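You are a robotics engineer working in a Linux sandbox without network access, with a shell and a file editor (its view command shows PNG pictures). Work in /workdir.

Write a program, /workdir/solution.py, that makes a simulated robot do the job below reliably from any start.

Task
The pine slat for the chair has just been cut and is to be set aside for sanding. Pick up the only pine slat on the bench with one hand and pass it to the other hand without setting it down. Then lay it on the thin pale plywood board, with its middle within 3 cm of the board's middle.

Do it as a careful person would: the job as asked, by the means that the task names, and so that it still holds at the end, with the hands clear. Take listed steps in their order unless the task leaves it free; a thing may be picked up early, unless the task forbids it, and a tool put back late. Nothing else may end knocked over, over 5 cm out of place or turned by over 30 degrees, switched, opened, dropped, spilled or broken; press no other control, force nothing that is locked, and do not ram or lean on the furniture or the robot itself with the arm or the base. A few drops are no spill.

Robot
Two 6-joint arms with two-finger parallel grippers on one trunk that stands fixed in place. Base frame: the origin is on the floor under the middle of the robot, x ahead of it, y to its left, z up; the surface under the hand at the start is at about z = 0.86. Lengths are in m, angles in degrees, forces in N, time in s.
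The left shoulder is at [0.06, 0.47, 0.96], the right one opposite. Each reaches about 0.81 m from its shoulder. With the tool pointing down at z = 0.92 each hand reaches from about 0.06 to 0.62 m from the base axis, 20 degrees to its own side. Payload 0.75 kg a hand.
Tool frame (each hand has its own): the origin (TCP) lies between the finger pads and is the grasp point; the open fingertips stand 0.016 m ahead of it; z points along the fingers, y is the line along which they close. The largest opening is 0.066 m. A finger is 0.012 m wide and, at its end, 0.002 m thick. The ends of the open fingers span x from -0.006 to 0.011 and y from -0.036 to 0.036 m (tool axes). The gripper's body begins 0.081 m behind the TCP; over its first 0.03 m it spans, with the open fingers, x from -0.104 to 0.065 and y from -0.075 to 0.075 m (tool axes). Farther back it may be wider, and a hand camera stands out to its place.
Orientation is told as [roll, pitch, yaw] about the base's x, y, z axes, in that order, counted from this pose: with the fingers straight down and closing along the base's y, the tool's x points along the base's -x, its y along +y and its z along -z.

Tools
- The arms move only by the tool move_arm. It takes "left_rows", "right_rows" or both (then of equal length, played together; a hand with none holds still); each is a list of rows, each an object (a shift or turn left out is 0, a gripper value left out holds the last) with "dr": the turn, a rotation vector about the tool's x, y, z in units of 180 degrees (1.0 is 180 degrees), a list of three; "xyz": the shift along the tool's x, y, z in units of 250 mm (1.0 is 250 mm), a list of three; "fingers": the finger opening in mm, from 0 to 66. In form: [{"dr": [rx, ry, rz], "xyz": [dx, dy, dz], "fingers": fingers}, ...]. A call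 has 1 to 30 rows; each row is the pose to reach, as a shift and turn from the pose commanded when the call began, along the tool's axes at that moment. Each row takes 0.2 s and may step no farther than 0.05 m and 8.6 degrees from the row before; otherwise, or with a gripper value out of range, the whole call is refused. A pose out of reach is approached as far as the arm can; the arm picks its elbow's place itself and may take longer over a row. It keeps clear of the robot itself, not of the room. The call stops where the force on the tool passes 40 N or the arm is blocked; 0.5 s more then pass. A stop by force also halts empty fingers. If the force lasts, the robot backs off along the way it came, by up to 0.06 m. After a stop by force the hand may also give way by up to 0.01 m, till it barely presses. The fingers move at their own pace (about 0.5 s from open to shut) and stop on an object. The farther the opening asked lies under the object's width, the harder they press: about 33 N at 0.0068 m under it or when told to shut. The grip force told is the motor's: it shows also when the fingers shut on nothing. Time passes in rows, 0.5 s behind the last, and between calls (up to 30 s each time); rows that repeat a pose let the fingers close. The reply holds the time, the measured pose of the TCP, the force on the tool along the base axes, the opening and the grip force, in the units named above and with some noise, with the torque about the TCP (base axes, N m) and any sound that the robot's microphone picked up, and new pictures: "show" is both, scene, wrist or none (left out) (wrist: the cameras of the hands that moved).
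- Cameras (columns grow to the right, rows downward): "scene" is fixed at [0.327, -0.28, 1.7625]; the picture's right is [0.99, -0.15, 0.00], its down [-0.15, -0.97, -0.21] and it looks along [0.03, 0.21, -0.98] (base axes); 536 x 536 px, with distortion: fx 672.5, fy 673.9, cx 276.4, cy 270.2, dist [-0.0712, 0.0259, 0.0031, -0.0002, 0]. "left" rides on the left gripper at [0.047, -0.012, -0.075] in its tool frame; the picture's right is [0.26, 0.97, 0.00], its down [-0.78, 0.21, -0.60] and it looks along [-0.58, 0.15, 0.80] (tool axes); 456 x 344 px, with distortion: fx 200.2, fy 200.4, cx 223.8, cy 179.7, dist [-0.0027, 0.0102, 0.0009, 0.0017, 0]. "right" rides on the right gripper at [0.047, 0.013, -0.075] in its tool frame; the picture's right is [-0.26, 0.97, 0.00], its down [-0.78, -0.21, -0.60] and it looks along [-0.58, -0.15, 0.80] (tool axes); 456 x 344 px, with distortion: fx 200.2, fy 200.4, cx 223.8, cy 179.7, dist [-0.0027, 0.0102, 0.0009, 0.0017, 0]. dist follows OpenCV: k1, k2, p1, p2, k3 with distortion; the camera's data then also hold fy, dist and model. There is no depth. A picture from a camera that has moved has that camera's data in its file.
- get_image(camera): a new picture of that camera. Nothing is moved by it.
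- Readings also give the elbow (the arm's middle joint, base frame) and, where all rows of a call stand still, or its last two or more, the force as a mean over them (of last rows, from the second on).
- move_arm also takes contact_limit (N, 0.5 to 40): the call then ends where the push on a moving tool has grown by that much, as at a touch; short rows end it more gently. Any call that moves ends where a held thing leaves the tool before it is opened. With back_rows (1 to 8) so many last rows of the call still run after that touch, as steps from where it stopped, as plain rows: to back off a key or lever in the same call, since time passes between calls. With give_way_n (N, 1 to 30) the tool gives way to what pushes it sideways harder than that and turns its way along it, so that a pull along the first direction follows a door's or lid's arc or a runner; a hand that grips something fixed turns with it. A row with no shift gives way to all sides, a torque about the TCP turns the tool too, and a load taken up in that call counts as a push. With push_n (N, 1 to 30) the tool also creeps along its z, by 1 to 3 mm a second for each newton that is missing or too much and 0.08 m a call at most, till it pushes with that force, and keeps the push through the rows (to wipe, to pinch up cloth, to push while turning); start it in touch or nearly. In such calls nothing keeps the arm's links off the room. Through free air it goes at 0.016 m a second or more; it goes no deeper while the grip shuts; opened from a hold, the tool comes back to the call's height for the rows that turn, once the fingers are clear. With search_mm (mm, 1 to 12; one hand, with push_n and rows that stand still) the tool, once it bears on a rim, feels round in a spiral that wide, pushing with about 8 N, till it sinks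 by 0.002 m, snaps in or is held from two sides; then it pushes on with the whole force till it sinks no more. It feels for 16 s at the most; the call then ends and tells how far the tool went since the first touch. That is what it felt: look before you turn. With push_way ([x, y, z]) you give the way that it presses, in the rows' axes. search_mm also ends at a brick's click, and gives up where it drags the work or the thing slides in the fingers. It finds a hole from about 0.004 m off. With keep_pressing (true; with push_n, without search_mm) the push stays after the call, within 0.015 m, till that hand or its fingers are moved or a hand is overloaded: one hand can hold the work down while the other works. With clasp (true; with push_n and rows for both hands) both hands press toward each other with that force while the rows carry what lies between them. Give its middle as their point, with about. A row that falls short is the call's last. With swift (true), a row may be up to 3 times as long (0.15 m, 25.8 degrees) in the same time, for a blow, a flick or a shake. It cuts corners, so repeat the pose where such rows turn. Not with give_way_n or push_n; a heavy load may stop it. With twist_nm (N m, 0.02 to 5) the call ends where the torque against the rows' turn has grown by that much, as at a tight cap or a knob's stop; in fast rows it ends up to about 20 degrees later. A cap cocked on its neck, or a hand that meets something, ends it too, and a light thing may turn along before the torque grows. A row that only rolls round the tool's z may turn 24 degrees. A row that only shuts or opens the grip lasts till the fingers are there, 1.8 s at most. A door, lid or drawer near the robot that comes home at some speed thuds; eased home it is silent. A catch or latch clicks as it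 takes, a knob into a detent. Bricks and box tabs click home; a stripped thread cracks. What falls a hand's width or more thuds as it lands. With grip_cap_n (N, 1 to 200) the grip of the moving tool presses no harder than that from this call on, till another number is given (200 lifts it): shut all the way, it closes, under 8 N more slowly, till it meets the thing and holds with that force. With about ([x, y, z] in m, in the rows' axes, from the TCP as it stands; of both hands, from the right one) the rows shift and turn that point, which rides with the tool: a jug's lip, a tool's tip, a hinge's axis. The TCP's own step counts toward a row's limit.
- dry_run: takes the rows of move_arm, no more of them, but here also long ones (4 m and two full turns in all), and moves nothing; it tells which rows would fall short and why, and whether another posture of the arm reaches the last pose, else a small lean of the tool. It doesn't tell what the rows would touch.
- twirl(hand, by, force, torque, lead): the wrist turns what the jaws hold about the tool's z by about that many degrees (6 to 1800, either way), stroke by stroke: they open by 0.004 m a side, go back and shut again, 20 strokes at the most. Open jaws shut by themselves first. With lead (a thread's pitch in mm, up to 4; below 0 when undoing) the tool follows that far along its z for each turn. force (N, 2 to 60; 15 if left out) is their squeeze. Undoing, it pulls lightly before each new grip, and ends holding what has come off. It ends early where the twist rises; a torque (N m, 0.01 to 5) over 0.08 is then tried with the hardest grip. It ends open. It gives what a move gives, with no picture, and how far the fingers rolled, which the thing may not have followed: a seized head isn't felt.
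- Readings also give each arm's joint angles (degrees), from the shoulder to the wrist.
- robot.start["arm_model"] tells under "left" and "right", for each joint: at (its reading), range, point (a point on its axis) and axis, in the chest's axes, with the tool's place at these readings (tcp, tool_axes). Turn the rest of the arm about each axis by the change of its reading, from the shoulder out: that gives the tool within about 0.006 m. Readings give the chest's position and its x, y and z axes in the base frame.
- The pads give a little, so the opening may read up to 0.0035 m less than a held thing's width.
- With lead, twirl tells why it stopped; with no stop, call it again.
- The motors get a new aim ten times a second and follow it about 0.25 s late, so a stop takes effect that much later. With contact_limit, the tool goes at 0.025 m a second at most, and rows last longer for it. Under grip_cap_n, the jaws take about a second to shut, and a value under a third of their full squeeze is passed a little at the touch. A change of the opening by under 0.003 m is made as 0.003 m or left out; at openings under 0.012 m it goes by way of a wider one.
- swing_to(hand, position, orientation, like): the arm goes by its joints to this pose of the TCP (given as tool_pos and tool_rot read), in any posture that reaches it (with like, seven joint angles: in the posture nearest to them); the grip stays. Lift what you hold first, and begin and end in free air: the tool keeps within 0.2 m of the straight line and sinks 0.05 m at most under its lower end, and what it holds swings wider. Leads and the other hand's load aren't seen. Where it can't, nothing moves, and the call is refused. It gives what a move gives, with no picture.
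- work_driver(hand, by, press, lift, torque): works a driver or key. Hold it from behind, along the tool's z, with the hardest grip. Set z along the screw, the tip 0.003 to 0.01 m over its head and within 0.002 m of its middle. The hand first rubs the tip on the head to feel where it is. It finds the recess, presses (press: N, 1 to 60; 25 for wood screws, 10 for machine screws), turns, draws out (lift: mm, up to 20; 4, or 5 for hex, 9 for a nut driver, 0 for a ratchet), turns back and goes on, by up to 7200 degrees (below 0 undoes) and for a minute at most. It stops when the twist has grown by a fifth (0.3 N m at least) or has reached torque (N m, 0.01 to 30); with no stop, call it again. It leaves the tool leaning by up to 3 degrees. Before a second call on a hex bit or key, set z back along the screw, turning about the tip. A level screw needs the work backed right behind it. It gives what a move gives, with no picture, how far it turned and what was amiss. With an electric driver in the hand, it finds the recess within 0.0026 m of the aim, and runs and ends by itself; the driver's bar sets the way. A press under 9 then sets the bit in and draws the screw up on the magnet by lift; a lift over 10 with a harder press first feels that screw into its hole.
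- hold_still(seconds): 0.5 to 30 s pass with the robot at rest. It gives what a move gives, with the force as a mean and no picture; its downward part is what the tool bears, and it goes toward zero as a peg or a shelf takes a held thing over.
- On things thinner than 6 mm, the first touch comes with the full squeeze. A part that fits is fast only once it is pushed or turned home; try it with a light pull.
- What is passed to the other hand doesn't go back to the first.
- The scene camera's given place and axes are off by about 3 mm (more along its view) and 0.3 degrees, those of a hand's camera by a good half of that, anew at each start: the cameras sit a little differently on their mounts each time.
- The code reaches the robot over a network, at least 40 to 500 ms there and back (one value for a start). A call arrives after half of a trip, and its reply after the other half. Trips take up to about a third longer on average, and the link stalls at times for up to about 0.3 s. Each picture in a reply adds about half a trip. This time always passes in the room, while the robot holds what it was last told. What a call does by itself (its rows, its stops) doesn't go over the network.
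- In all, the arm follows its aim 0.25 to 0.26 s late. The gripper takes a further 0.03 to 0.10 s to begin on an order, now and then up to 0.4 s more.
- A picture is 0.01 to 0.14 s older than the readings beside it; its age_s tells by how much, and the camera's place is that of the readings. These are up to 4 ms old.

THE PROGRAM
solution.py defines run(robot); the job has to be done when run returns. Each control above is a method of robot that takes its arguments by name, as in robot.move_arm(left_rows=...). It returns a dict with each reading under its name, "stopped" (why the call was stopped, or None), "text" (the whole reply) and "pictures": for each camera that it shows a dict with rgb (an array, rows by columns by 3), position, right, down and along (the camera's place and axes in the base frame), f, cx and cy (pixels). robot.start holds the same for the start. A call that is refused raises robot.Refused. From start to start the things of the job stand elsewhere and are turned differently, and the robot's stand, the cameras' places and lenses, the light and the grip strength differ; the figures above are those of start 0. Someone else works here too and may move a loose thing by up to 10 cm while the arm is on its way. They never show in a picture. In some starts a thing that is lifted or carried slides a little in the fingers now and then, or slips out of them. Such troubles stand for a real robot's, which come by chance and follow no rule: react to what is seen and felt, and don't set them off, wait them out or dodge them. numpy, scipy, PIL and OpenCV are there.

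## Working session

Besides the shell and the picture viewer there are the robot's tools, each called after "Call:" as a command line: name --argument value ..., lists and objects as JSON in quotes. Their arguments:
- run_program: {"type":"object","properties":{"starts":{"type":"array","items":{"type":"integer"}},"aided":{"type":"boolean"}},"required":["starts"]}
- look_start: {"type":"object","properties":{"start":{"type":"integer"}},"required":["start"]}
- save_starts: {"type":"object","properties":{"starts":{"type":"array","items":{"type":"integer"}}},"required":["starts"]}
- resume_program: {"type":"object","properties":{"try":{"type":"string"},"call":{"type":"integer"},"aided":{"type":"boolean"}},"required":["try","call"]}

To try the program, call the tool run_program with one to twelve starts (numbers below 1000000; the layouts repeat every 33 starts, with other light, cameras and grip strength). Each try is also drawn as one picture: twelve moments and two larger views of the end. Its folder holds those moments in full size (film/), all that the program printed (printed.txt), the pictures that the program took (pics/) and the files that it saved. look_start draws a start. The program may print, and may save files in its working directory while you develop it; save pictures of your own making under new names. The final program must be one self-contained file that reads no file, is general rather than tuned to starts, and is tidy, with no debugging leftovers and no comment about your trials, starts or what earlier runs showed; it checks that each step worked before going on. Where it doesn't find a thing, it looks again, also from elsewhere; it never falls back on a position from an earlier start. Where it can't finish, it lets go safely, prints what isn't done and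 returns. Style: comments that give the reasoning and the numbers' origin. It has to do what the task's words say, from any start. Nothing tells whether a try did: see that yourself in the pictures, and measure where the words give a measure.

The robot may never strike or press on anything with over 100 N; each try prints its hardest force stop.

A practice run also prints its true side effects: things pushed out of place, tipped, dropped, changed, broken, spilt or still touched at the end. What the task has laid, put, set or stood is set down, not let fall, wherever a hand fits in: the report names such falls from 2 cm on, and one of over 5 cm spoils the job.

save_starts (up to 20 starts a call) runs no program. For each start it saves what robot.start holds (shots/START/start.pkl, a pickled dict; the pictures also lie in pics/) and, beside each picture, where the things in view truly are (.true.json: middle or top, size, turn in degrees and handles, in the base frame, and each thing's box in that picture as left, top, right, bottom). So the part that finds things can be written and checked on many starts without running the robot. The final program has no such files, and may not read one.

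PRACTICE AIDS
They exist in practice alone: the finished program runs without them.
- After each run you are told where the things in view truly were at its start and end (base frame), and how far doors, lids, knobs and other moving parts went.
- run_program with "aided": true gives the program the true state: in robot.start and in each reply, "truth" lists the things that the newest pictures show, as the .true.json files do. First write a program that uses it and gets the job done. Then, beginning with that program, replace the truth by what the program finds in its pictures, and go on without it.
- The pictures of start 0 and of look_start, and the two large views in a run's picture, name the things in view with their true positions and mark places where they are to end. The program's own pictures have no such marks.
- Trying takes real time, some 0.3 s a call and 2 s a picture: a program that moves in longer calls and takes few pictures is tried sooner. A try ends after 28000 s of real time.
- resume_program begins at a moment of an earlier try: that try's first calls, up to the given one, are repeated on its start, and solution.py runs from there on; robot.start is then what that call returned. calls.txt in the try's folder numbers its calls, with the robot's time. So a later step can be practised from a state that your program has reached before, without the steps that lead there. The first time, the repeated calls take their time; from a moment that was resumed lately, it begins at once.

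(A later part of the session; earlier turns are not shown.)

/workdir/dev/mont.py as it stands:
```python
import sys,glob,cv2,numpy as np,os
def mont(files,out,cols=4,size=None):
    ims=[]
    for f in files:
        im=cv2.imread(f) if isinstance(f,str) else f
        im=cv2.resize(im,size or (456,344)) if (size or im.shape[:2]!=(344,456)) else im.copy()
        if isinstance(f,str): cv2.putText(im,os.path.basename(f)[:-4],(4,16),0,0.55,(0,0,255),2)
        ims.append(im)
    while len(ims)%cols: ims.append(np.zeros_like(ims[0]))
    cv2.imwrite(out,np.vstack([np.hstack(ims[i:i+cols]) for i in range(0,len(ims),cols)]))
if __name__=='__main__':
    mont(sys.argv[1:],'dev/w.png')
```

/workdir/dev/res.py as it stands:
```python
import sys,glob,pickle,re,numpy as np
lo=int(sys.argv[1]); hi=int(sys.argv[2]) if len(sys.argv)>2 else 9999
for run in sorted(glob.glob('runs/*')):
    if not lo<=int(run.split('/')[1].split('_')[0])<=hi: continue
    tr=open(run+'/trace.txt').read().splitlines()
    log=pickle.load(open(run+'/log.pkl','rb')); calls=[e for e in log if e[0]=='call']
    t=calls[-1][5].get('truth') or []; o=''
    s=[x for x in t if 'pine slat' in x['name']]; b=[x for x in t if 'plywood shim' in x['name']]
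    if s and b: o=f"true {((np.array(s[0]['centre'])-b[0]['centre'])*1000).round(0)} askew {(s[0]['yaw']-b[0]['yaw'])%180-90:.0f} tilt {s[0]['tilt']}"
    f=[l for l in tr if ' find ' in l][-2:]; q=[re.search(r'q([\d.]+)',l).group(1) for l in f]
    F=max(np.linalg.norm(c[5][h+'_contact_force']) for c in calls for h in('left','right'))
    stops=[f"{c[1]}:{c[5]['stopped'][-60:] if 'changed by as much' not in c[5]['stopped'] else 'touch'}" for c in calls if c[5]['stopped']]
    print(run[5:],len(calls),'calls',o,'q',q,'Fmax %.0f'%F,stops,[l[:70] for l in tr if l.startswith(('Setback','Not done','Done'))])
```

Call:
run_program --starts '[118,119,120,121,122,123,124,125,126,127]'

```text
start 118: the program ran to its end; ended at 144 s after 65 calls; force stops 0; side effects: none; picture: runs/017_start118/film.png
truly, at the start (base frame, m): rough cut pine slat middle [0.58, -0.124, 0.87], turned -22.0 degrees; plywood shim middle [0.465, 0.053, 0.864], turned -88.0 degrees; spare clamp pad middle [0.475, 0.237, 0.974], turned -65.0 degrees; steel lacing needle middle [0.579, -0.568, 0.863], turned 90.0 degrees; lacing cord middle [0.701, -0.662, 0.863]; pine offcut middle [0.665, -0.85, 0.87], turned -70.0 degrees; white pail middle [0.58, 0.278, 0.903], turned -90.0 degrees; filler tub lid middle [0.582, 0.415, 0.972], turned -60.0 degrees; pine offcut middle [0.675, -0.92, 0.87], turned -125.0 degrees; wood filler tub middle [0.582, 0.415, 0.917], turned -60.0 degrees; alcohol bottle cap middle [0.56, 0.525, 1.014], turned -55.0 degrees
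truly, at the end (base frame, m): rough cut pine slat middle [0.464, 0.049, 0.879], turned -166.0 degrees; plywood shim middle [0.463, 0.059, 0.864], turned -89.0 degrees; spare clamp pad middle [0.475, 0.237, 0.974], turned -65.0 degrees; filler tub lid middle [0.582, 0.415, 0.972], turned -60.0 degrees; wood filler tub middle [0.582, 0.415, 0.917], turned -60.0 degrees; white pail middle [0.58, 0.278, 0.903], turned -90.0 degrees; steel lacing needle middle [0.579, -0.568, 0.863], turned 90.0 degrees; bar clamp middle [0.687, 0.421, 1.029], turned 39.0 degrees; bar clamp jaw middle [0.679, 0.414, 0.934], slid to -0.0006 (shut -0.016, open 0.227); bar clamp middle [0.707, 0.397, 1.027], turned 35.0 degrees; bar clamp jaw middle [0.698, 0.391, 0.928], slid to -0.0006 (shut -0.01, open 0.23)
truly, parts that move: toolbox latch turns from 0 (shut) to 100 (open) degrees: 0 at the start, 0 to 0 on the way, 0 at the end; bar clamp jaw slides from -16 (shut) to 227 (open) mm: -0.6 at the start, -0.6 to -0.6 on the way, -0.6 at the end; bar clamp screw handle turns from -180 (shut) to 1440 (open) degrees: 0 at the start, 0 to 0 on the way, 0 at the end; bar clamp jaw slides from -10 (shut) to 230 (open) mm: -0.6 at the start, -0.6 to -0.6 on the way, -0.6 at the end; toolbox handle turns from 0 (shut) to 90 (open) degrees: -0 at the start, -0 to -0 on the way, -0 at the end; blue spray bottle trigger turns from 0 (shut) to 22 (open) degrees: -0 at the start, -0 to -0 on the way, -0 at the end; bar clamp screw handle turns from -180 (shut) to 1440 (open) degrees: 0 at the start, 0 to 0 on the way, 0 at the end; bar clamp screw handle turns from -180 (shut) to 1440 (open) degrees: 0 at the start, 0 to 0 on the way, 0 at the end
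Done.

start 119: the program ran to its end; ended at 116 s after 58 calls; force stops 0; side effects: none; picture: runs/017_start119/film.png
truly, at the start (base frame, m): rough cut pine slat middle [0.596, -0.264, 0.87], turned -22.0 degrees; plywood shim middle [0.504, 0.062, 0.864], turned -90.0 degrees; spare clamp pad middle [0.525, 0.188, 0.974], turned -65.0 degrees; white pail middle [0.63, 0.228, 0.903], turned -90.0 degrees; steel lacing needle middle [0.629, -0.618, 0.863], turned 90.0 degrees; filler tub lid middle [0.632, 0.365, 0.972], turned -60.0 degrees; wood filler tub middle [0.632, 0.365, 0.917], turned -60.0 degrees; rubbing alcohol bottle middle [0.61, 0.475, 0.939], turned -55.0 degrees; bar clamp middle [0.737, 0.371, 1.029], turned 39.0 degrees; bar clamp jaw middle [0.729, 0.365, 0.934], slid to -0.0006 (shut -0.016, open 0.227); lacing cord middle [0.751, -0.712, 0.863]; bar clamp middle [0.757, 0.347, 1.027], turned 35.0 degrees; bar clamp jaw middle [0.748, 0.341, 0.928], slid to -0.0006 (shut -0.01, open 0.23); pine offcut middle [0.715, -0.9, 0.87], turned -70.0 degrees; bar clamp screw handle middle [0.763, 0.393, 0.983], turned to 0.0 degrees (shut -180.0, open 1440.0)
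truly, at the end (base frame, m): rough cut pine slat middle [0.513, 0.062, 0.879], turned -169.0 degrees; plywood shim middle [0.502, 0.065, 0.864], turned -90.0 degrees; spare clamp pad middle [0.525, 0.188, 0.974], turned -65.0 degrees; filler tub lid middle [0.632, 0.365, 0.972], turned -60.0 degrees; rubbing alcohol bottle middle [0.61, 0.475, 0.939], turned -55.0 degrees; wood filler tub middle [0.632, 0.365, 0.917], turned -60.0 degrees; white pail middle [0.63, 0.228, 0.903], turned -90.0 degrees
truly, parts that move: bar clamp jaw slides from -16 (shut) to 227 (open) mm: -0.6 at the start, -0.6 to -0.6 on the way, -0.6 at the end; bar clamp jaw slides from -10 (shut) to 230 (open) mm: -0.6 at the start, -0.6 to -0.6 on the way, -0.6 at the end; bar clamp screw handle turns from -180 (shut) to 1440 (open) degrees: 0 at the start, 0 to 0 on the way, 0 at the end; toolbox latch turns from 0 (shut) to 100 (open) degrees: 0 at the start, 0 to 0 on the way, 0 at the end; toolbox handle turns from 0 (shut) to 90 (open) degrees: -0 at the start, -0 to -0 on the way, -0 at the end; toolbox lid turns from 0 (shut) to 105 (open) degrees: -0 at the start, -0 to -0 on the way, -0 at the end; bar clamp screw handle turns from -180 (shut) to 1440 (open) degrees: 0 at the start, 0 to 0 on the way, 0 at the end; bar clamp screw handle turns from -180 (shut) to 1440 (open) degrees: 0 at the start, 0 to 0 on the way, 0 at the end
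Done.

start 120: the program ran to its end; ended at 130 s after 53 calls; force stops 0; side effects: none; picture: runs/017_start120/film.png
truly, at the start (base frame, m): rough cut pine slat middle [0.526, -0.227, 0.87], turned -22.0 degrees; plywood shim middle [0.416, 0.007, 0.864], turned 119.0 degrees; spare clamp pad middle [0.475, 0.188, 0.974], turned -65.0 degrees; white pail middle [0.58, 0.228, 0.903], turned -90.0 degrees; steel lacing needle middle [0.579, -0.618, 0.863], turned 90.0 degrees; filler tub lid middle [0.582, 0.365, 0.972], turned -60.0 degrees; grey shop rag middle [0.698, 0.034, 0.874], its own corners [[0.624, 0.096, 0.88], [0.677, 0.035, 0.861], [0.735, -0.052, 0.861], [0.774, 0.068, 0.872]], 40% lying open; lacing cord middle [0.701, -0.712, 0.863]; pine offcut middle [0.665, -0.9, 0.87], turned -70.0 degrees; bar clamp middle [0.687, 0.371, 1.029], turned 39.0 degrees; rubbing alcohol bottle middle [0.56, 0.475, 0.939], turned -55.0 degrees; bar clamp jaw middle [0.679, 0.365, 0.934], slid to -0.0006 (shut -0.016, open 0.227); bar clamp middle [0.707, 0.347, 1.027], turned 35.0 degrees; bar clamp jaw middle [0.698, 0.341, 0.928], slid to -0.0006 (shut -0.01, open 0.23)
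truly, at the end (base frame, m): rough cut pine slat middle [0.418, 0.008, 0.879], turned -158.0 degrees; plywood shim middle [0.413, 0.013, 0.864], turned 118.0 degrees; spare clamp pad middle [0.475, 0.188, 0.974], turned -65.0 degrees; white pail middle [0.58, 0.228, 0.903], turned -90.0 degrees; steel lacing needle middle [0.579, -0.618, 0.863], turned 90.0 degrees; bar clamp middle [0.707, 0.347, 1.027], turned 35.0 degrees
truly, parts that move: bar clamp jaw slides from -16 (shut) to 227 (open) mm: -0.6 at the start, -0.6 to -0.6 on the way, -0.6 at the end; bar clamp jaw slides from -10 (shut) to 230 (open) mm: -0.6 at the start, -0.6 to -0.6 on the way, -0.6 at the end; toolbox latch turns from 0 (shut) to 100 (open) degrees: 0 at the start, 0 to 0 on the way, 0 at the end; toolbox handle turns from 0 (shut) to 90 (open) degrees: -0 at the start, -0 to -0 on the way, -0 at the end; blue spray bottle trigger turns from 0 (shut) to 22 (open) degrees: -0 at the start, -0 to -0 on the way, -0 at the end; toolbox lid turns from 0 (shut) to 105 (open) degrees: -0 at the start, -0 to -0 on the way, -0 at the end
Done.

start 121: the program ran to its end; ended at 97 s after 42 calls; force stops 0; side effects: none; picture: runs/017_start121/film.png
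truly, at the start (base frame, m): rough cut pine slat middle [0.425, -0.225, 0.87], turned -22.0 degrees; plywood shim middle [0.451, -0.028, 0.864], turned 74.0 degrees; spare clamp pad middle [0.475, 0.187, 0.974], turned -65.0 degrees; white pail middle [0.58, 0.228, 0.903], turned -90.0 degrees; filler tub lid middle [0.582, 0.365, 0.972], turned -60.0 degrees; wood filler tub middle [0.582, 0.365, 0.917], turned -60.0 degrees
truly, at the end (base frame, m): rough cut pine slat middle [0.451, -0.036, 0.879], turned 179.0 degrees; plywood shim middle [0.45, -0.034, 0.864], turned 75.0 degrees; spare clamp pad middle [0.475, 0.187, 0.974], turned -65.0 degrees; filler tub lid middle [0.582, 0.365, 0.972], turned -60.0 degrees; wood filler tub middle [0.582, 0.365, 0.917], turned -60.0 degrees; white pail middle [0.58, 0.228, 0.903], turned -90.0 degrees; steel lacing needle middle [0.579, -0.618, 0.863], turned 90.0 degrees
truly, parts that move: toolbox latch turns from 0 (shut) to 100 (open) degrees: 0 at the start, 0 to 0 on the way, 0 at the end; bar clamp jaw slides from -16 (shut) to 227 (open) mm: -0.6 at the start, -0.6 to -0.6 on the way, -0.6 at the end; bar clamp screw handle turns from -180 (shut) to 1440 (open) degrees: 0 at the start, 0 to 0 on the way, 0 at the end; bar clamp jaw slides from -10 (shut) to 230 (open) mm: -0.6 at the start, -0.6 to -0.6 on the way, -0.6 at the end; toolbox handle turns from 0 (shut) to 90 (open) degrees: -0 at the start, -0 to -0 on the way, -0 at the end; blue spray bottle trigger turns from 0 (shut) to 22 (open) degrees: -0 at the start, -0 to -0 on the way, -0 at the end; toolbox lid turns from 0 (shut) to 105 (open) degrees: -0 at the start, -0 to -0 on the way, -0 at the end
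Done.

start 122: the program ran to its end; ended at 147 s after 77 calls; force stops 0; side effects: none; picture: runs/017_start122/film.png
truly, at the start (base frame, m): rough cut pine slat middle [0.559, -0.177, 0.87], turned -22.0 degrees; plywood shim middle [0.481, -0.012, 0.864], turned -93.0 degrees; spare clamp pad middle [0.575, 0.137, 0.974], turned -65.0 degrees; white pail middle [0.68, 0.178, 0.903], turned -90.0 degrees; steel lacing needle middle [0.679, -0.668, 0.863], turned 90.0 degrees; filler tub lid middle [0.682, 0.315, 0.972], turned -60.0 degrees; wood filler tub middle [0.682, 0.315, 0.917], turned -60.0 degrees
truly, at the end (base frame, m): rough cut pine slat middle [0.486, -0.015, 0.879], turned 177.0 degrees; plywood shim middle [0.48, -0.011, 0.864], turned -93.0 degrees; spare clamp pad middle [0.575, 0.137, 0.974], turned -65.0 degrees; filler tub lid middle [0.682, 0.315, 0.972], turned -60.0 degrees
truly, parts that move: toolbox latch turns from 0 (shut) to 100 (open) degrees: 0 at the start, 0 to 0 on the way, 0 at the end; toolbox handle turns from 0 (shut) to 90 (open) degrees: -0 at the start, -0 to -0 on the way, -0 at the end
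Setback: the left hand's camera does not show the slat where it should be
Setback: the left hand's camera does not show the slat where it should be
Done.

start 123: the program ran to its end; ended at 107 s after 50 calls; force stops 0; side effects: none; picture: runs/017_start123/film.png
truly, at the start (base frame, m): rough cut pine slat middle [0.53, -0.159, 0.87], turned -22.0 degrees; plywood shim middle [0.414, 0.065, 0.864], turned -114.0 degrees; spare clamp pad middle [0.475, 0.238, 0.974], turned -65.0 degrees; white pail middle [0.58, 0.278, 0.903], turned -90.0 degrees; lacing cord middle [0.701, -0.662, 0.863]; pine offcut middle [0.665, -0.85, 0.87], turned -70.0 degrees; filler tub lid middle [0.582, 0.415, 0.972], turned -60.0 degrees; wood filler tub middle [0.582, 0.415, 0.917], turned -60.0 degrees; pine offcut middle [0.675, -0.92, 0.87], turned -125.0 degrees; alcohol bottle cap middle [0.56, 0.525, 1.014], turned -55.0 degrees
truly, at the end (base frame, m): rough cut pine slat middle [0.406, 0.058, 0.879], turned 168.0 degrees; plywood shim middle [0.414, 0.065, 0.864], turned -114.0 degrees; spare clamp pad middle [0.475, 0.238, 0.974], turned -65.0 degrees; alcohol bottle cap middle [0.56, 0.525, 1.014], turned -55.0 degrees; filler tub lid middle [0.582, 0.415, 0.972], turned -60.0 degrees; rubbing alcohol bottle middle [0.56, 0.525, 0.939], turned -55.0 degrees; wood filler tub middle [0.582, 0.415, 0.917], turned -60.0 degrees; white pail middle [0.58, 0.278, 0.903], turned -90.0 degrees; bar clamp middle [0.687, 0.421, 1.029], turned 39.0 degrees; bar clamp jaw middle [0.679, 0.415, 0.934], slid to -0.0006 (shut -0.016, open 0.227); blue spray bottle middle [0.644, 0.563, 0.976], turned -166.0 degrees; white spray bottle middle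 [0.686, 0.491, 0.994], turned -128.0 degrees; bar clamp middle [0.707, 0.397, 1.027], turned 35.0 degrees; bar clamp jaw middle [0.698, 0.391, 0.928], slid to -0.0006 (shut -0.01, open 0.23)
truly, parts that move: toolbox latch turns from 0 (shut) to 100 (open) degrees: 0 at the start, 0 to 0 on the way, 0 at the end; bar clamp jaw slides from -16 (shut) to 227 (open) mm: -0.6 at the start, -0.6 to -0.6 on the way, -0.6 at the end; bar clamp screw handle turns from -180 (shut) to 1440 (open) degrees: 0 at the start, 0 to 0 on the way, 0 at the end; bar clamp jaw slides from -10 (shut) to 230 (open) mm: -0.6 at the start, -0.6 to -0.6 on the way, -0.6 at the end; toolbox handle turns from 0 (shut) to 90 (open) degrees: -0 at the start, -0 to -0 on the way, -0 at the end; blue spray bottle trigger turns from 0 (shut) to 22 (open) degrees: -0 at the start, -0 to -0 on the way, -0 at the end
Done.

start 124: the program ran to its end; ended at 99 s after 43 calls; force stops 0; side effects: none; picture: runs/017_start124/film.png
truly, at the start (base frame, m): rough cut pine slat middle [0.47, -0.166, 0.87], turned -22.0 degrees; plywood shim middle [0.413, 0.015, 0.864], turned -93.0 degrees; spare clamp pad middle [0.525, 0.187, 0.974], turned -65.0 degrees; white pail middle [0.63, 0.228, 0.903], turned -90.0 degrees; filler tub lid middle [0.632, 0.365, 0.972], turned -60.0 degrees; wood filler tub middle [0.632, 0.365, 0.917], turned -60.0 degrees
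truly, at the end (base frame, m): rough cut pine slat middle [0.419, 0.018, 0.879], turned -166.0 degrees; plywood shim middle [0.413, 0.015, 0.864], turned -93.0 degrees; spare clamp pad middle [0.525, 0.187, 0.974], turned -65.0 degrees; wood filler tub middle [0.632, 0.365, 0.917], turned -60.0 degrees; white pail middle [0.63, 0.228, 0.903], turned -90.0 degrees
truly, parts that move: toolbox latch turns from 0 (shut) to 100 (open) degrees: 0 at the start, 0 to 0 on the way, 0 at the end; toolbox handle turns from 0 (shut) to 90 (open) degrees: -0 at the start, -0 to -0 on the way, -0 at the end; toolbox lid turns from 0 (shut) to 105 (open) degrees: -0 at the start, -0 to -0 on the way, -0 at the end
Done.

start 125: the program ran to its end; ended at 105 s after 51 calls; force stops 0; side effects: none; picture: runs/017_start125/film.png
truly, at the start (base frame, m): rough cut pine slat middle [0.599, -0.216, 0.87], turned -22.0 degrees; plywood shim middle [0.535, 0.005, 0.864], turned -124.0 degrees; spare clamp pad middle [0.575, 0.188, 0.974], turned -65.0 degrees; white pail middle [0.68, 0.228, 0.903], turned -90.0 degrees; filler tub lid middle [0.682, 0.365, 0.972], turned -60.0 degrees; wood filler tub middle [0.682, 0.365, 0.917], turned -60.0 degrees; steel lacing needle middle [0.679, -0.618, 0.863], turned 90.0 degrees; bar clamp middle [0.787, 0.371, 1.029], turned 39.0 degrees; bar clamp jaw middle [0.779, 0.365, 0.934], slid to -0.0006 (shut -0.016, open 0.227)
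truly, at the end (base frame, m): rough cut pine slat middle [0.532, 0.007, 0.879], turned 158.0 degrees; plywood shim middle [0.535, 0.005, 0.864], turned -124.0 degrees; spare clamp pad middle [0.575, 0.188, 0.974], turned -65.0 degrees; filler tub lid middle [0.682, 0.365, 0.972], turned -60.0 degrees; wood filler tub middle [0.682, 0.365, 0.917], turned -60.0 degrees
truly, parts that move: bar clamp jaw slides from -16 (shut) to 227 (open) mm: -0.6 at the start, -0.6 to -0.6 on the way, -0.6 at the end; bar clamp jaw slides from -10 (shut) to 230 (open) mm: -0.6 at the start, -0.6 to -0.6 on the way, -0.6 at the end
Done.

start 126: the program ran to its end; ended at 239 s after 79 calls; force stops 0; side effects: none; picture: runs/017_start126/film.png
truly, at the start (base frame, m): rough cut pine slat middle [0.455, -0.208, 0.87], turned -22.0 degrees; plywood shim middle [0.488, 0.017, 0.864], turned 82.0 degrees; spare clamp pad middle [0.525, 0.237, 0.974], turned -65.0 degrees; white pail middle [0.63, 0.278, 0.903], turned -90.0 degrees; filler tub lid middle [0.632, 0.415, 0.972], turned -60.0 degrees; pine offcut middle [0.715, -0.85, 0.87], turned -70.0 degrees; wood filler tub middle [0.632, 0.415, 0.917], turned -60.0 degrees; grey shop rag middle [0.748, 0.084, 0.874], its own corners [[0.674, 0.145, 0.88], [0.727, 0.085, 0.861], [0.785, -0.002, 0.861], [0.824, 0.118, 0.872]], 40% lying open; lacing cord middle [0.751, -0.662, 0.863]
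truly, at the end (base frame, m): rough cut pine slat middle [0.491, 0.015, 0.879], turned -179.0 degrees; plywood shim middle [0.488, 0.017, 0.864], turned 82.0 degrees; spare clamp pad middle [0.525, 0.237, 0.974], turned -65.0 degrees; filler tub lid middle [0.632, 0.415, 0.972], turned -60.0 degrees; rubbing alcohol bottle middle [0.61, 0.525, 0.939], turned -55.0 degrees; wood filler tub middle [0.632, 0.415, 0.917], turned -60.0 degrees; white pail middle [0.63, 0.278, 0.903], turned -90.0 degrees; steel lacing needle middle [0.629, -0.568, 0.863], turned 90.0 degrees
truly, parts that move: toolbox latch turns from 0 (shut) to 100 (open) degrees: 0 at the start, 0 to 0 on the way, 0 at the end; toolbox handle turns from 0 (shut) to 90 (open) degrees: -0 at the start, -0 to -0 on the way, -0 at the end
Done.

start 127: the program ran to its end; ended at 108 s after 50 calls; force stops 0; side effects: none; picture: runs/017_start127/film.png
truly, at the start (base frame, m): rough cut pine slat middle [0.52, -0.265, 0.87], turned -22.0 degrees; plywood shim middle [0.476, -0.022, 0.864], turned -108.0 degrees; spare clamp pad middle [0.525, 0.137, 0.974], turned -65.0 degrees; white pail middle [0.63, 0.178, 0.903], turned -90.0 degrees; filler tub lid middle [0.632, 0.315, 0.972], turned -60.0 degrees; wood filler tub middle [0.632, 0.315, 0.917], turned -60.0 degrees; rubbing alcohol bottle middle [0.61, 0.425, 0.939], turned -55.0 degrees; bar clamp middle [0.737, 0.321, 1.029], turned 39.0 degrees; bar clamp jaw middle [0.729, 0.314, 0.934], slid to -0.0006 (shut -0.016, open 0.227)
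truly, at the end (base frame, m): rough cut pine slat middle [0.48, -0.017, 0.879], turned 178.0 degrees; plywood shim middle [0.474, -0.012, 0.864], turned -108.0 degrees; rubbing alcohol bottle middle [0.61, 0.425, 0.939], turned -55.0 degrees; filler tub lid middle [0.632, 0.315, 0.972], turned -60.0 degrees; spare clamp pad middle [0.525, 0.137, 0.974], turned -65.0 degrees; wood filler tub middle [0.632, 0.315, 0.917], turned -60.0 degrees; blue spray bottle middle [0.694, 0.463, 0.976], turned -166.0 degrees
truly, parts that move: bar clamp jaw slides from -16 (shut) to 227 (open) mm: -0.6 at the start, -0.6 to -0.6 on the way, -0.6 at the end; toolbox latch turns from 0 (shut) to 100 (open) degrees: 0 at the start, 0 to 0 on the way, 0 at the end; toolbox handle turns from 0 (shut) to 90 (open) degrees: -0 at the start, -0 to -0 on the way, -0 at the end; toolbox lid turns from 0 (shut) to 105 (open) degrees: -0 at the start, -0 to -0 on the way, -0 at the end; bar clamp jaw slides from -10 (shut) to 230 (open) mm: -0.6 at the start, -0.6 to -0.6 on the way, -0.6 at the end
Done.
```

```bash
cd /workdir && python3 dev/res.py 17 | cut -c1-200; sed -n '/pick<advance/,/fingers<let_go/p' runs/017_start122/trace.txt | cut -c1-170 | head -70
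```

```text
017_start118 65 calls  q ['0.65', '0.58'] Fmax 32 [] ['Done.']
017_start119 58 calls  q ['0.69', '0.67'] Fmax 30 [] ['Done.']
017_start120 53 calls  q ['0.64', '0.71'] Fmax 31 [] ['Done.']
017_start121 42 calls  q ['0.70', '0.65'] Fmax 27 [] ['Done.']
017_start122 77 calls  q ['0.66', '0.80'] Fmax 30 [] ["Setback: the left hand's camera does not show the slat where it should", "Setback: the left hand's camera does not show the slat where it should"
017_start123 50 calls  q ['0.70', '0.62'] Fmax 31 [] ['Done.']
017_start124 43 calls  q ['0.67', '0.70'] Fmax 27 [] ['Done.']
017_start125 51 calls  q ['0.71', '0.53'] Fmax 22 [] ['Done.']
017_start126 79 calls  q ['0.58', '0.51'] Fmax 26 [] ['Done.']
017_start127 50 calls  q ['0.69', '0.70'] Fmax 31 [] ['Done.']
 13 t36 pick<advance Rx7 [ 510.8 -148.8  952.8] [ -2.4 -36.4 -19.8] F[ 0.   0.3 -9. ] w37.2 g33
 14 t37 pick<advance Rx4 [ 511.1 -148.4  980.9] [  0.6 -37.3 -21.7] F[ 6.   6.8 -5.6] w37.2 g33
 15    fit right S regard_grip<pick sides[69.3 69.4] ends[50.6  0. ] d[ 6.5 -0.5 -3.7] ypr[-0.2 -0.3  0.4] tcp[-62.7   0.6  14.2] [  0.4 -34.7  -0.4]
 16 t44 carry<hand_over Rx24 [ 378.8 -167.2  988. ] [ -2.7 -35.8  91.7] F[-11.3  -4.7  -4.1] w37.2 g33
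 17 t45 carry<hand_over Rx1 [ 379.2 -166.5  977. ] [ -0.7 -35.   90.7] F[-9.3 -4.9 -1.5] w37.2 g33
 18    fit right S regard_grip<hand_over sides[46.9 61.2] ends[64.8  0. ] d[1.4 0.2 0.1] ypr[-0.   0.3  0.3] tcp[-57.8   0.5  14.1] [  0.6 -35.   -0.8]
 19 t49 take<hand_over Lx15 [ 376.2   47.5 1058.2] [  0.1 -34.2 -89.7] F[-12.8  13.3  -7.8] w66.0 g0
 20 t50 take<hand_over Lx1 [ 378.1   42.  1049.5] [  0.3 -35.1 -90.5] F[ 2.8 -2.2  7.4] w66.0 g0
 21    fit left S take<hand_over sides[49.7 71.4] ends[ 7.3 15.6] d[ 10.6  12.1 -30. ] ypr[2.7 9.  1.9] tcp[-179.3   -5.2   96.7] [ -2.  -44.4  -1.7]
 22 t53 take<hand_over Lx7 [392.3 -54.5 975.9] [  1.7 -26.  -88.1] F[-17.2  23.5  -7.6] w66.0 g0
 23    fit left S take<hand_over sides[29.5 78.6] ends[15.3  0. ] d[ 10.1 -15.4  -2.7] ypr[-0.2  0.1 -0.3] tcp[-66.4  18.1  42.8] [  0.1 -35.2   0.1]
Setback: the left hand's camera does not show the slat where it should be
 24 t56 let_go<recover Lx7 [ 376.2  -23.9 1035.2] [  0.8 -24.8 -87.8] F[ 13.  -19.4   4.8] w66.0 g0
 25 t58 rise<park Lx4 [ 369.2  -12.6 1054.7] [  0.3 -24.2 -87.6] F[ 0.8 -1.9 -6.7] w66.0 g0
 26 t61 park<recover Lx14 [ 288.1  403.2 1108.2] [-2.3 -1.2  0.2] F[ 7.7 -3.7  3.8] w66.0 g0
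 27 t63 rise<recover Rx4 [ 381.1 -166.3  996. ] [  1.3 -34.1  89.2] F[ 0.4 -0.4 -9.7] w37.2 g33
 28    fit right S regard_grip<recover sides[53.6 58.5] ends[66.1  0. ] d[ 3.5 -0.4 -0.2] ypr[-0.1  0.1  0.1] tcp[-59.8   0.9  14.2] [  0.8 -35.2  -0.9]
 29 t65 carry<hand_over Rx4 [ 381.  -165.2  980.9] [ -1.8 -35.4  91.5] F[12.7  6.6  0.7] w37.2 g33
 30    fit right S regard_grip<hand_over sides[58.6 52.8] ends[63.1  0. ] d[16.4  0.6  0.9] ypr[-0.3  0.5  0.1] tcp[-72.9   0.2  13.2] [  1.2 -35.6  -1. ]
 31 t70 take<hand_over Lx15 [ 378.6   50.5 1055.2] [  1.1 -34.5 -90.4] F[-12.6  12.5  -7.3] w66.0 g0
 32 t70 take<hand_over Lx1 [ 380.2   46.2 1049.1] [  0.8 -35.  -90.7] F[-7.1  8.3 -1.2] w66.0 g0
 33    fit left S take<hand_over sides[29.2 63.3] ends[1.7 9.8] d[ 10.6   8.9 -26.9] ypr[3. 7. 0.] tcp[-177.7   -3.2   93.2] [ -3.4 -41.7   0.5]
Setback: the left hand's camera does not show the slat where it should be
 34 t75 park<recover Lx15 [ 294.9  395.6 1095.1] [-0.9  0.2 -0.8] F[ 9.2 -3.7  2.4] w66.0 g0
 35 t76 rise<recover Rx4 [ 379.3 -165.1 1002.7] [ -1.1 -35.2  91.3] F[  0.3   2.3 -10. ] w37.2 g33
 36    fit right S regard_grip<recover sides[45.9 63.7] ends[59.6  0. ] d[30.   0.2  0. ] ypr[-0.   0.8  1.2] tcp[-86.5   0.3  12.7] [  2.1 -36.4  -2.5]
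 37 t79 carry<hand_over Rx4 [ 381.3 -164.1  987.9] [ -4.4 -37.2  93.3] F[4.1 2.7 4.2] w37.2 g33
 38 t80 carry<hand_over Rx4 [ 378.1 -167.7  975.9] [ -2.9 -36.6  92.1] F[1.1 1.6 4.6] w37.2 g33
 39    fit right S regard_grip<hand_over sides[56.2 54.3] ends[63.1  0. ] d[21.  -0.  -0.7] ypr[ 0.1 -0.7 -0.7] tcp[-77.1   0.1  13.7] [  1.5 -35.7  -1.6]
 40 t85 take<hand_over Lx15 [ 377.3   47.1 1061.3] [  1.5 -33.3 -90. ] F[-13.4  13.   -6.6] w66.0 g0
 41 t86 take<hand_over Lx1 [ 379.    40.5 1051.3] [  1.8 -34.3 -91.8] F[ 2.7 -1.7  6.6] w66.0 g0
 42    fit left S take<hand_over sides[49.3 72.8] ends[24.8 14.9] d[ 42.7  10.9 -10.1] ypr[ 3.7 -6.8  0. ] tcp[-183.8    0.7  113.2] [ -4.4 -28.5  -0. ]
 43 t89 take<hand_over Lx7 [383.8 -53.2 985.2] [  0.7 -40.2 -87.1] F[-9.8 15.5 -1.5] w66.0 g0
 44    fit left S take<hand_over sides[66.9 73.8] ends[58.2  0. ] d[20.4 -1.9 16. ] ypr[-1.2  9.9  0.5] tcp[-77.8  -0.4  17.2] [  2.2 -44.4  -1.5]
 45 t92 take<hand_over Lx4 [384.3 -54.8 994.3] [  0.7 -40.1 -86.8] F[-11.   13.8  -6.5] w66.0 g0
 46    fit left S take<hand_over sides[76.1 74.7] ends[65.8  0. ] d[ 5.  -0.4 -0.9] ypr[0.3 1.  0. ] tcp[-65.2   1.   26.4] [  2.1 -45.1  -1.9]
 47 t94 take<hand_over Lx4 [ 385.5  -56.  1010.9] [  0.6 -40.  -86.7] F[-9.9 12.6 -6.6] w66.0 g0
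 48    fit left S take<hand_over sides[76.4 78. ] ends[63.1  0. ] d[ 5.6 -1.  -0.2] ypr[-0.1 -0.1  0.1] tcp[-65.9   3.6  43.2] [  2.5 -44.9  -2.1]
 49 t97 take<hand_over Lx5 [381.8 -70.1 986.6] [  2.6 -30.9 -88.9] F[-15.3  23.6  -6.7] w66.0 g0
 50    fit left S take<hand_over sides[78.1 78.8] ends[64.2  0. ] d[ 5.9  1.6 -0.5] ypr[0.7 0.2 0. ] tcp[-50.1  -2.7  20.3] [ -0.9 -36.    0.4]
 51 t99 take<hand_over Lx1 [382.8 -71.3 981.4] [  2.8 -31.1 -88.8] F[ 3.8 -4.   6.9] w66.0 g0
 52    fit left S take<hand_over sides[76.6 78.2] ends[62.9  0. ] d[ 7.1  0.4 -0.4] ypr[-0.   0.1  0.1] tcp[-49.8  -2.4  15.3] [ -0.8 -36.3   0.4]
 53 t101 fingers<take Lx4 [383.6 -71.2 979.9] [  2.5 -31.1 -88.4] F[-6.2 11.4 -0.4] w37.8 g33
 54 t103 fingers<let_go Rx4 [ 377.8 -169.   971.9] [ -2.3 -36.2  91.5] F[-5.  -3.6 -1.1] w66.0 g0
```

```bash
cd /workdir && cut -c1-160 runs/017_start126/trace.txt | grep -v "fit .* take<" | head -100
```

```text
  1 t2 rise<park Lx4 [ 329.7  128.5 1060.7] [ 0.5  0.6 -0.1] F[-10.1  13.5  -9.5] w65.9 g0
  2 t3 rise<park Rx4 [ 334.7 -707.4 1052.1] [2.2 2.4 0. ] F[ 0.2  1.7 -8.3] w65.9 g0
  3 t6 park<survey Lx9 [ 291.7  399.2 1097.5] [-0.5  0.3  0. ] F[10.6 -4.1  5.2] w65.9 g0 Rx9 [ 289.2 -398.8 1097.7] [-1.7 -0.2  0.1] F[-1.9 -1.2 -9. ] w65.9 g0
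  4 scene 
  4    find scene [270. 140.   9.] q0.57 sides[65.2 65.5] ends[77.7 24.6] at[486.6  11.  864.5] -7.2
  4    find scene [300.  38.  20.] q0.43 sides[52.8 49.8] ends[70.4 12.8] at[ 455.5 -211.5  870. ] -22.3
  4    find scene [300.  20.  38.] q0.40 sides[44.3 31.2] ends[72.  29.9] at[366.7 196.9 879. ] 6.6
  5 t37 hand_views<survey Rx13 [ 424.8 -196.  1104.9] [ -0.7 -31.8  79.8] F[-12.1  -6.7  -8.4] w65.9 g0
  6 handview 
  6    find hand [270. 140.   9.] q0.74 sides[75.9 74.7] ends[76.4 66.4] at[493.1  23.1 868.3] -10.0
  6    find hand [300.  38.  20.] q0.28 sides[31.5 17.4] ends[20.  83.3] at[444.9  72.2 879. ] -2.8
  6    find hand [300.  20.  38.] q0.37 sides[30.4 28.8] ends[87.4 40.6] at[495.9  44.9 888. ] -8.9
  7 t63 hand_views<survey Rx7 [ 465.4 -371.  1099. ] [  0.1 -32.1  80.2] F[-15.1   1.9  -8.5] w65.9 g0
  8 handview 
  8    find hand [270. 140.   9.] q0.58 sides[74.9 64.6] ends[75.4 20.9] at[509.5  34.  873.3] -10.9
  8    find hand [300.  38.  20.] q0.76 sides[77.8 80.7] ends[73.6 67.6] at[ 462.7 -195.5  870. ] -24.6
  9 t82 take<pick Rx16 [ 322.5 -131.6 1059.7] [  0.2 -35.2 -24.4] F[ -4.4 -14.9  -6. ] w65.9 g0
 10 t84 take<pick Rx5 [ 322.4 -129.8  955.6] [  0.4 -34.8 -25.1] F[-0.5  1.1  6.4] w65.9 g0
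 12 t88 take<pick Rx7 [ 387.6 -189.5  903.5] [  0.4 -33.9 -24.9] F[-1.2  2.8  6.2] w65.9 g0
 14 t91 take<pick Rx4 [ 397.2 -192.7  876.1] [ -0.4 -33.5 -24.8] F[-8.  -4.  10.4] w65.3 g0
 16 t94 fingers<take Rx4 [ 398.5 -191.1  875.8] [  0.  -33.5 -24.8] F[-4.5 -0.9  8.7] w37.4 g33
 17 t97 pick<advance Rx7 [ 396.8 -194.5  940.6] [ -3.4 -32.7 -23.4] F[  1.2   1.8 -10.4] w37.4 g33
 18 t98 pick<advance Rx4 [ 398.4 -192.4  966.1] [ -0.3 -33.2 -24.6] F[ 4.2  5.4 -5.8] w37.4 g33
 19    fit right S regard_grip<pick sides[69.1 65.7] ends[63.4  0. ] d[ 5.  -1.9 -2.7] ypr[-0.3 -0.4  0.7] tcp[-63.2   2.   13.1] [  0.8 -34.6  -0.9]
 20 t106 carry<hand_over Rx25 [ 417.  -128.2  991.2] [ -2.5 -35.8  91.6] F[-14.5  -7.4  -4.5] w37.4 g33
 21 t107 carry<hand_over Rx4 [ 418.4 -127.7  975.2] [ -1.  -34.9  91.3] F[-9.3 -4.5 -0.4] w37.4 g33
 22    fit right S regard_grip<hand_over sides[44.6 52.3] ends[81.9  0. ] d[6.2 0.7 2.1] ypr[ 0.1 -1.9 -0.4] tcp[-64.1   1.2  11.3] [  0.5 -32.7  -0.4]
 23 t113 take<hand_over Lx15 [ 419.7   84.8 1059.4] [  1.  -32.1 -89.8] F[-15.   12.5  -7.8] w65.9 g0
 24 t114 take<hand_over Lx1 [ 418.6   80.2 1058.5] [  1.2 -33.1 -90.9] F[ 2.7 -1.8  6.4] w65.9 g0
 26 t118 take<hand_over Lx7 [ 401.1   -9.5 1005. ] [  0.2 -35.6 -90.2] F[-13.9  16.1  -3.9] w65.9 g0
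 28 t120 take<hand_over Lx1 [ 404.4  -12.6 1004.8] [  0.5 -35.9 -90.4] F[-16.1  16.4  -4.9] w65.9 g0
 30 t123 take<hand_over Lx1 [ 413.7  -11.3 1005.5] [  0.5 -35.8 -90.3] F[-17.2  15.5  -5.4] w65.9 g0
 32 t126 take<hand_over Lx4 [417.8 -24.3 977.5] [  2.4 -37.9 -91.4] F[ 2.6 -1.2  6.1] w65.9 g0
 34 t130 fingers<take Lx4 [417.7 -24.6 975.3] [  2.3 -37.8 -91.2] F[-0.1  1.5  4.6] w37.8 g33
 35 t132 fingers<let_go Rx4 [ 419.8 -128.   973.8] [ -0.9 -34.9  91.3] F[-6.  -2.1 -0.9] w65.9 g0
 36 t134 let_go<hand_over Rx6 [ 420.7 -150.2 1028.8] [  1.3 -34.1  90.2] F[ 1.8  1.3 -8.8] w65.9 g0
 37 t136 rise<park Rx4 [ 420.4 -150.4 1059.9] [  1.4 -34.1  90.1] F[ 1.9  2.4 -8.2] w65.9 g0
 38 t139 park<hand_over Rx15 [ 290.1 -398.3 1105.9] [ 1.3 -1.8  0.1] F[11.   3.8  5.5] w65.9 g0
 39    fit left S regard_grip<hand_over sides[52.5 52.8] ends[57.2  0. ] d[ 8.3 -1.1 -3.8] ypr[ 0.6  0.8 -0.4] tcp[-52.4   1.1  14.1] [ -0.9 -35.8   0.5]
 40 t146 lay_down<advance Lx20 [464.3  33.6 969.1] [ -0.2 -34.7   1.5] F[-11.8  22.   -5.6] w37.8 g33
 41 t148 lay_down<advance Lx4 [467.7  31.6 936.3] [ -0.4 -35.3   2.3] F[ 2.2 -3.4  6. ] w37.8 g33
 42 t151 hand_views<watch Rx13 [ 453.7 -164.2 1104.9] [ -0.9 -31.6  80. ] F[-15.8  -7.6  -8.5] w65.9 g0
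 43 handview 
 43    find hand [270. 140.   9.] q0.55 sides[35.9 75.5] ends[78.  46.5] at[487.9  22.5 865.4] -11.9
 43    fit right S watch<lay_down sides[58.6 54.9] ends[75.2 58.9] d[-11.8  -5.7   9.8] ypr[-2.3 -1.1  0. ] tcp[ -45.5 -190.2  175.6] [ 79.3 -32.2  -0.2]
 44 t160 lay_down<advance Lx1 [456.3  29.  923.8] [  0.8 -34.5   1.2] F[  7.8 -12.2   1.9] w37.4 g33
 45 t161 lay_down<advance Lx1 [453.8  28.7 922.2] [  1.  -34.5   1.1] F[ 12.4 -17.9  -2.7] w37.4 g33
 46 t162 lay_down<advance Lx1 [453.1  29.8 926. ] [  0.7 -34.6   1. ] F[ 12.2 -20.6  -2.5] w37.4 g33
 47 t165 touch_down<lay_down Lx6 [454.9  26.9 915.7] [ -1.6 -35.9   2.2] F[ 1.7 -5.3  5.6] w37.4 g33
 48 t166 touch_down<lay_down Lx4 [454.8  27.  908.9] [ -1.7 -36.    2.2] F[ 2.1 -3.8  5.4] w37.4 g34
 49 t168 touch_down<lay_down Lx4 [455.2  26.9 901.5] [ -1.8 -36.    2.2] F[ 1.9 -4.2  4.4] w37.4 g33
 50 t170 touch_down<lay_down Lx4 [455.2  27.2 893.2] [ -1.7 -36.1   2.2] F[ 1.3 -4.2  5.8] w37.4 g33
 51 t171 touch_down<lay_down Lx4 [455.7  26.3 888. ] [ -2.3 -36.1   2.5] F[-0.3 -1.   7.9] w37.4 g33
 52 t173 touch_down<lay_down Lx4 [457.5  26.  887.7] [ -2.7 -36.9   2.7] F[-0.5 -4.2 12.3] w37.1 g33
 53 t175 touch_down<lay_down Lx4 [459.   24.8 887.4] [ -3.  -37.5   2.6] F[-3.1  0.4 17.2] w37.4 g33
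 54 t177 touch_down<lay_down Lx4 [457.6  26.5 887.2] [ -1.7 -36.8   1.4] F[-7.1 11.9  1.8] w37.4 g33
 55 handview 
 55    find hand [270. 140.   9.] q0.55 sides[67.7 70. ] ends[50.1 24.7] at[502.4  33.2 856.6] -16.8
 55    fit right S watch<lay_down sides[37.7 61.1] ends[30.  74.2] d[-14.6  14.7   0. ] ypr[-6.9  0.   0. ] tcp[   0.8 -191.5  225.6] [ 86.7 -31.6  -0.8]
 56 t184 lay_down<advance Lx4 [481.8  32.5 923.7] [ -0.1 -34.2   2.2] F[-14.6  21.5  -2.9] w37.4 g33
 57 t185 lay_down<advance Lx1 [484.7  29.3 929.2] [ -0.3 -34.6   1.9] F[-13.5  21.7  -4.4] w37.4 g33
 58 t187 touch_down<lay_down Lx6 [486.5  28.4 894. ] [ -0.4 -35.    2. ] F[ 2.5 -4.5  5. ] w37.4 g33
 59 t189 touch_down<lay_down Lx4 [487.5  28.7 888.2] [ -0.5 -35.3   1.9] F[ 2.8 -5.8  6.7] w37.4 g33
 60 t190 touch_down<lay_down Lx4 [488.6  28.2 886.5] [ -0.8 -35.7   2. ] F[ 0.4 -4.5 10.6] w37.1 g33
 61 t192 touch_down<lay_down Lx4 [490.2  27.5 886.4] [ -1.2 -36.4   2.2] F[ 3.2 -7.8 15.5] w37.4 g33
 62 t194 touch_down<lay_down Lx4 [489.3  29.1 886.2] [ -0.1 -35.9   1.1] F[-5.4  9.   1. ] w37.4 g33
 63 handview 
 63    find hand [270. 140.   9.] q0.61 sides[49.8 73.7] ends[52.3 75.3] at[492.4  23.3 868.8] -10.9
 63    fit right S watch<lay_down sides[33.5 65.5] ends[71.7 33.7] d[ 11.3 -13.8   0. ] ypr[-1.9  0.   0. ] tcp[ -61.5 -179.5  224.5] [ 81.  -31.6  -0.7]
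 64 t204 lay_down<advance Lx4 [462.9  36.5 905.2] [  1.8 -33.6   1.4] F[ 15.2 -20.4  -4.4] w37.1 g33
 65 t205 lay_down<advance Lx4 [462.4  36.8 927.4] [  0.3 -34.4   2. ] F[ 11.8 -19.1  -3.4] w37.1 g33
 66 t208 touch_down<lay_down Lx6 [463.4  34.7 914.2] [ -2.  -35.6   3.1] F[ 3.  -5.2  4.3] w37.1 g33
 67 t209 touch_down<lay_down Lx4 [463.5  34.1 909. ] [ -2.2 -35.7   3.2] F[ 1.5 -3.6  5.2] w37.1 g32
 68 t211 touch_down<lay_down Lx4 [463.5  34.5 900.7] [ -2.2 -35.7   3.3] F[ 2.3 -3.9  5.2] w37.1 g32
 69 t213 touch_down<lay_down Lx4 [463.6  34.  892.3] [ -2.1 -35.6   3.1] F[ 0.8 -1.2  4.2] w37.1 g33
 70 t214 touch_down<lay_down Lx4 [464.1  34.1 887.2] [ -2.4 -36.1   3.4] F[ 4.1 -7.   8.6] w37.1 g33
 71 t216 touch_down<lay_down Lx4 [465.5  33.5 887.1] [ -2.7 -36.6   3.4] F[ 0.6 -4.1 12.8] w37.1 g33
 72 t218 touch_down<lay_down Lx4 [466.9  32.5 886.9] [ -3.1 -37.3   3.3] F[ 1.9 -5.4 15.6] w37.4 g33
 73 t219 touch_down<lay_down Lx4 [465.7  33.9 886.7] [ -1.7 -36.6   1.9] F[-5.1  9.1  2. ] w37.4 g33
 74 handview 
 74    find hand [270. 140.   9.] q0.54 sides[53.9 74.8] ends[53.2 28. ] at[491.6  22.9 868.7] -9.0
 74    fit right S watch<lay_down sides[29.  62.9] ends[72.2 70.5] d[ 0.2 -0.6  0. ] ypr[-0.9  0.   0. ] tcp[ -40.5 -181.6  223.4] [ 80.1 -31.5  -0.6]
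 75 t229 fingers<let_go Lx4 [464.4  33.9 885.7] [ -2.2 -35.9   2.8] F[ 1.  -2.9  4. ] w65.9 g0
 76 t232 let_go<lay_down Lx6 [442.3  36.7 932.1] [  0.3 -34.6   1.8] F[-0.3  0.2 -8.8] w65.9 g0
 77 t234 rise<park Lx7 [ 437.5   41.2 1064.4] [ -0.1 -34.9   2. ] F[-1.4  5.1 -8. ] w65.9 g0
 78 t237 park<survey Lx13 [ 293.6  401.9 1106.5] [-1.6 -1.  -0.2] F[10.7 -4.5  6.8] w65.9 g0 Rx13 [ 291.2 -396.8 1097.6] [0.6 0.4 0.6] F[10.5  6.   5.2] w65.9 g
 79 scene 
 79    find scene [270. 140.   9.] q0.58 sides[64.9 70. ] ends[59.4 30.6] at[488.2  11.1 864.5] -8.1
 79    find scene [300.  38.  20.] q0.51 sides[51.4 87.7] ends[86.9  3.7] at[490.3   9.8 879. ] 0.8
Done.
```

```bash
cd /workdir && grep -h "fit left S take<hand_over" runs/01[67]*/trace.txt | awk '{print}' | grep "tcp\[-1[3-9]\|tcp\[-2" | cut -c28-170; python3 dev/ov.py 017_start122:21,23,33,42 017_start118:21,22,23,24,25 017_start119:21,22,23,24,25,26
```

```text
_over sides[72.4 75.4] ends[34.1  7.6] d[33.2  6.5 -5.4] ypr[ 2.6 -3.4 -0.6] tcp[-180.7   -0.   100.2] [ -3.2 -31.9   1. ]
_over sides[73.4 78.9] ends[46.3 13.2] d[ 4.3 12.2 33.2] ypr[-4.1 -0.2  0.3] tcp[-156.1  -18.4   51.5] [  3.9 -35.2   0.1]
_over sides[58.2 67.5] ends[16.3 23. ] d[ 7.5  0.6 -5.2] ypr[ 2.9 -3.   0. ] tcp[-154.     6.9   95.9] [ -3.3 -32.3   0.3]
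_over sides[63.2 68.6] ends[11.8 31.6] d[ 2.5 -9.  -1.8] ypr[-4.7 -2.7  0.6] tcp[-152.2    1.    93.3] [  4.7 -32.3  -0.1]
_over sides[75.5 78.1] ends[23.8  5.9] d[26.5  2.2 -3.7] ypr[ 3.2 -3.  -0.1] tcp[-173.7    3.9   93.9] [ -3.9 -32.5   0.5]
_over sides[72.2 74.3] ends[40.5 42.8] d[11.5 -6.  -8.5] ypr[-1.3 -1.2 -0. ] tcp[-164.     4.5   97. ] [  0.9 -34.3   0.6]
_over sides[82.9 76.1] ends[32.6  0. ] d[ -2.5  -8.9 -11.2] ypr[ 7.4 -3.7 -0.6] tcp[-142.8   21.3  102.4] [ -7.9 -31.3   0.3]
_over sides[73.3 75.4] ends[26.6 19.2] d[-2.5 -6.8 -6.7] ypr[ 1.3  0.6 -0. ] tcp[-151.     9.7   90.3] [ -1.9 -35.5   0.3]
_over sides[78.2 79.5] ends[26.5 12.9] d[ 1.6  3.3 18.4] ypr[-0.8 -0.8  0.3] tcp[-154.1   -3.5   68.2] [  0.2 -34.3   0.4]
_over sides[71.7 72.4] ends[24.1 18.2] d[12.9 -0.4 10.6] ypr[ 2.2 -2.7 -0.2] tcp[-161.7    4.5   81. ] [ -3.4 -32.9   0.8]
_over sides[71.1 75.5] ends[50.6 11.1] d[ 1.1  2.4 11.3] ypr[-2.8  2.5  0. ] tcp[-156.2   -7.    68.6] [  2.5 -37.8   0.1]
_over sides[73.  80.6] ends[ 3.8 21.1] d[ 29.2   3.  -34.2] ypr[-0.5  5.9 -0.3] tcp[-193.    -3.8  105.2] [ -0.7 -41.3   1. ]
_over sides[74.4 76.6] ends[38.  10.3] d[ 27.8   5.3 -19.9] ypr[-5.4  3.2  0.1] tcp[-185.1  -16.6   95.9] [  5.4 -38.8  -0.3]
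_over sides[78.7 79.3] ends[72.2 44.4] d[ 1.6 -0.5 -3.5] ypr[-0.1  0.1  0.1] tcp[-154.1    0.9   87.9] [ -1.  -35.4   0.3]
_over sides[49.7 71.4] ends[ 7.3 15.6] d[ 10.6  12.1 -30. ] ypr[2.7 9.  1.9] tcp[-179.3   -5.2   96.7] [ -2.  -44.4  -1.7]
_over sides[29.2 63.3] ends[1.7 9.8] d[ 10.6   8.9 -26.9] ypr[3. 7. 0.] tcp[-177.7   -3.2   93.2] [ -3.4 -41.7   0.5]
_over sides[49.3 72.8] ends[24.8 14.9] d[ 42.7  10.9 -10.1] ypr[ 3.7 -6.8  0. ] tcp[-183.8    0.7  113.2] [ -4.4 -28.5  -0. ]
_over sides[40.5 60.2] ends[26.6  0. ] d[-16.5  -0.6  -5.9] ypr[ 0.4  0.2 -2.3] tcp[-137.4   -0.9   92.9] [ -2.7 -35.5   3.8]
_over sides[71.8 72.7] ends[33.7 20. ] d[ 9.3 -7.1 -5.8] ypr[-1.8 -1.6 -0.3] tcp[-160.2    3.3   94. ] [  1.1 -33.4   1.1]
_over sides[83.  76.7] ends[52.9 16.5] d[  3.8 -14.9 -10.7] ypr[ 7.7 -3.4 -0.8] tcp[-148.6   28.5  101.6] [ -8.3 -31.7   0.5]
_over sides[73.3 76.7] ends[63.2  6.6] d[ 12.9 -15.8  -0.7] ypr[-0.5 -3.5  0.3] tcp[-160.2   15.5   93.4] [ -0.2 -31.8   0.2]
_over sides[71.5 74.2] ends[59.5 27.9] d[  5.2 -10.3 -10.5] ypr[-1.2 -1.1 -0.1] tcp[-156.     7.7   99.6] [  0.2 -34.6   1. ]
```

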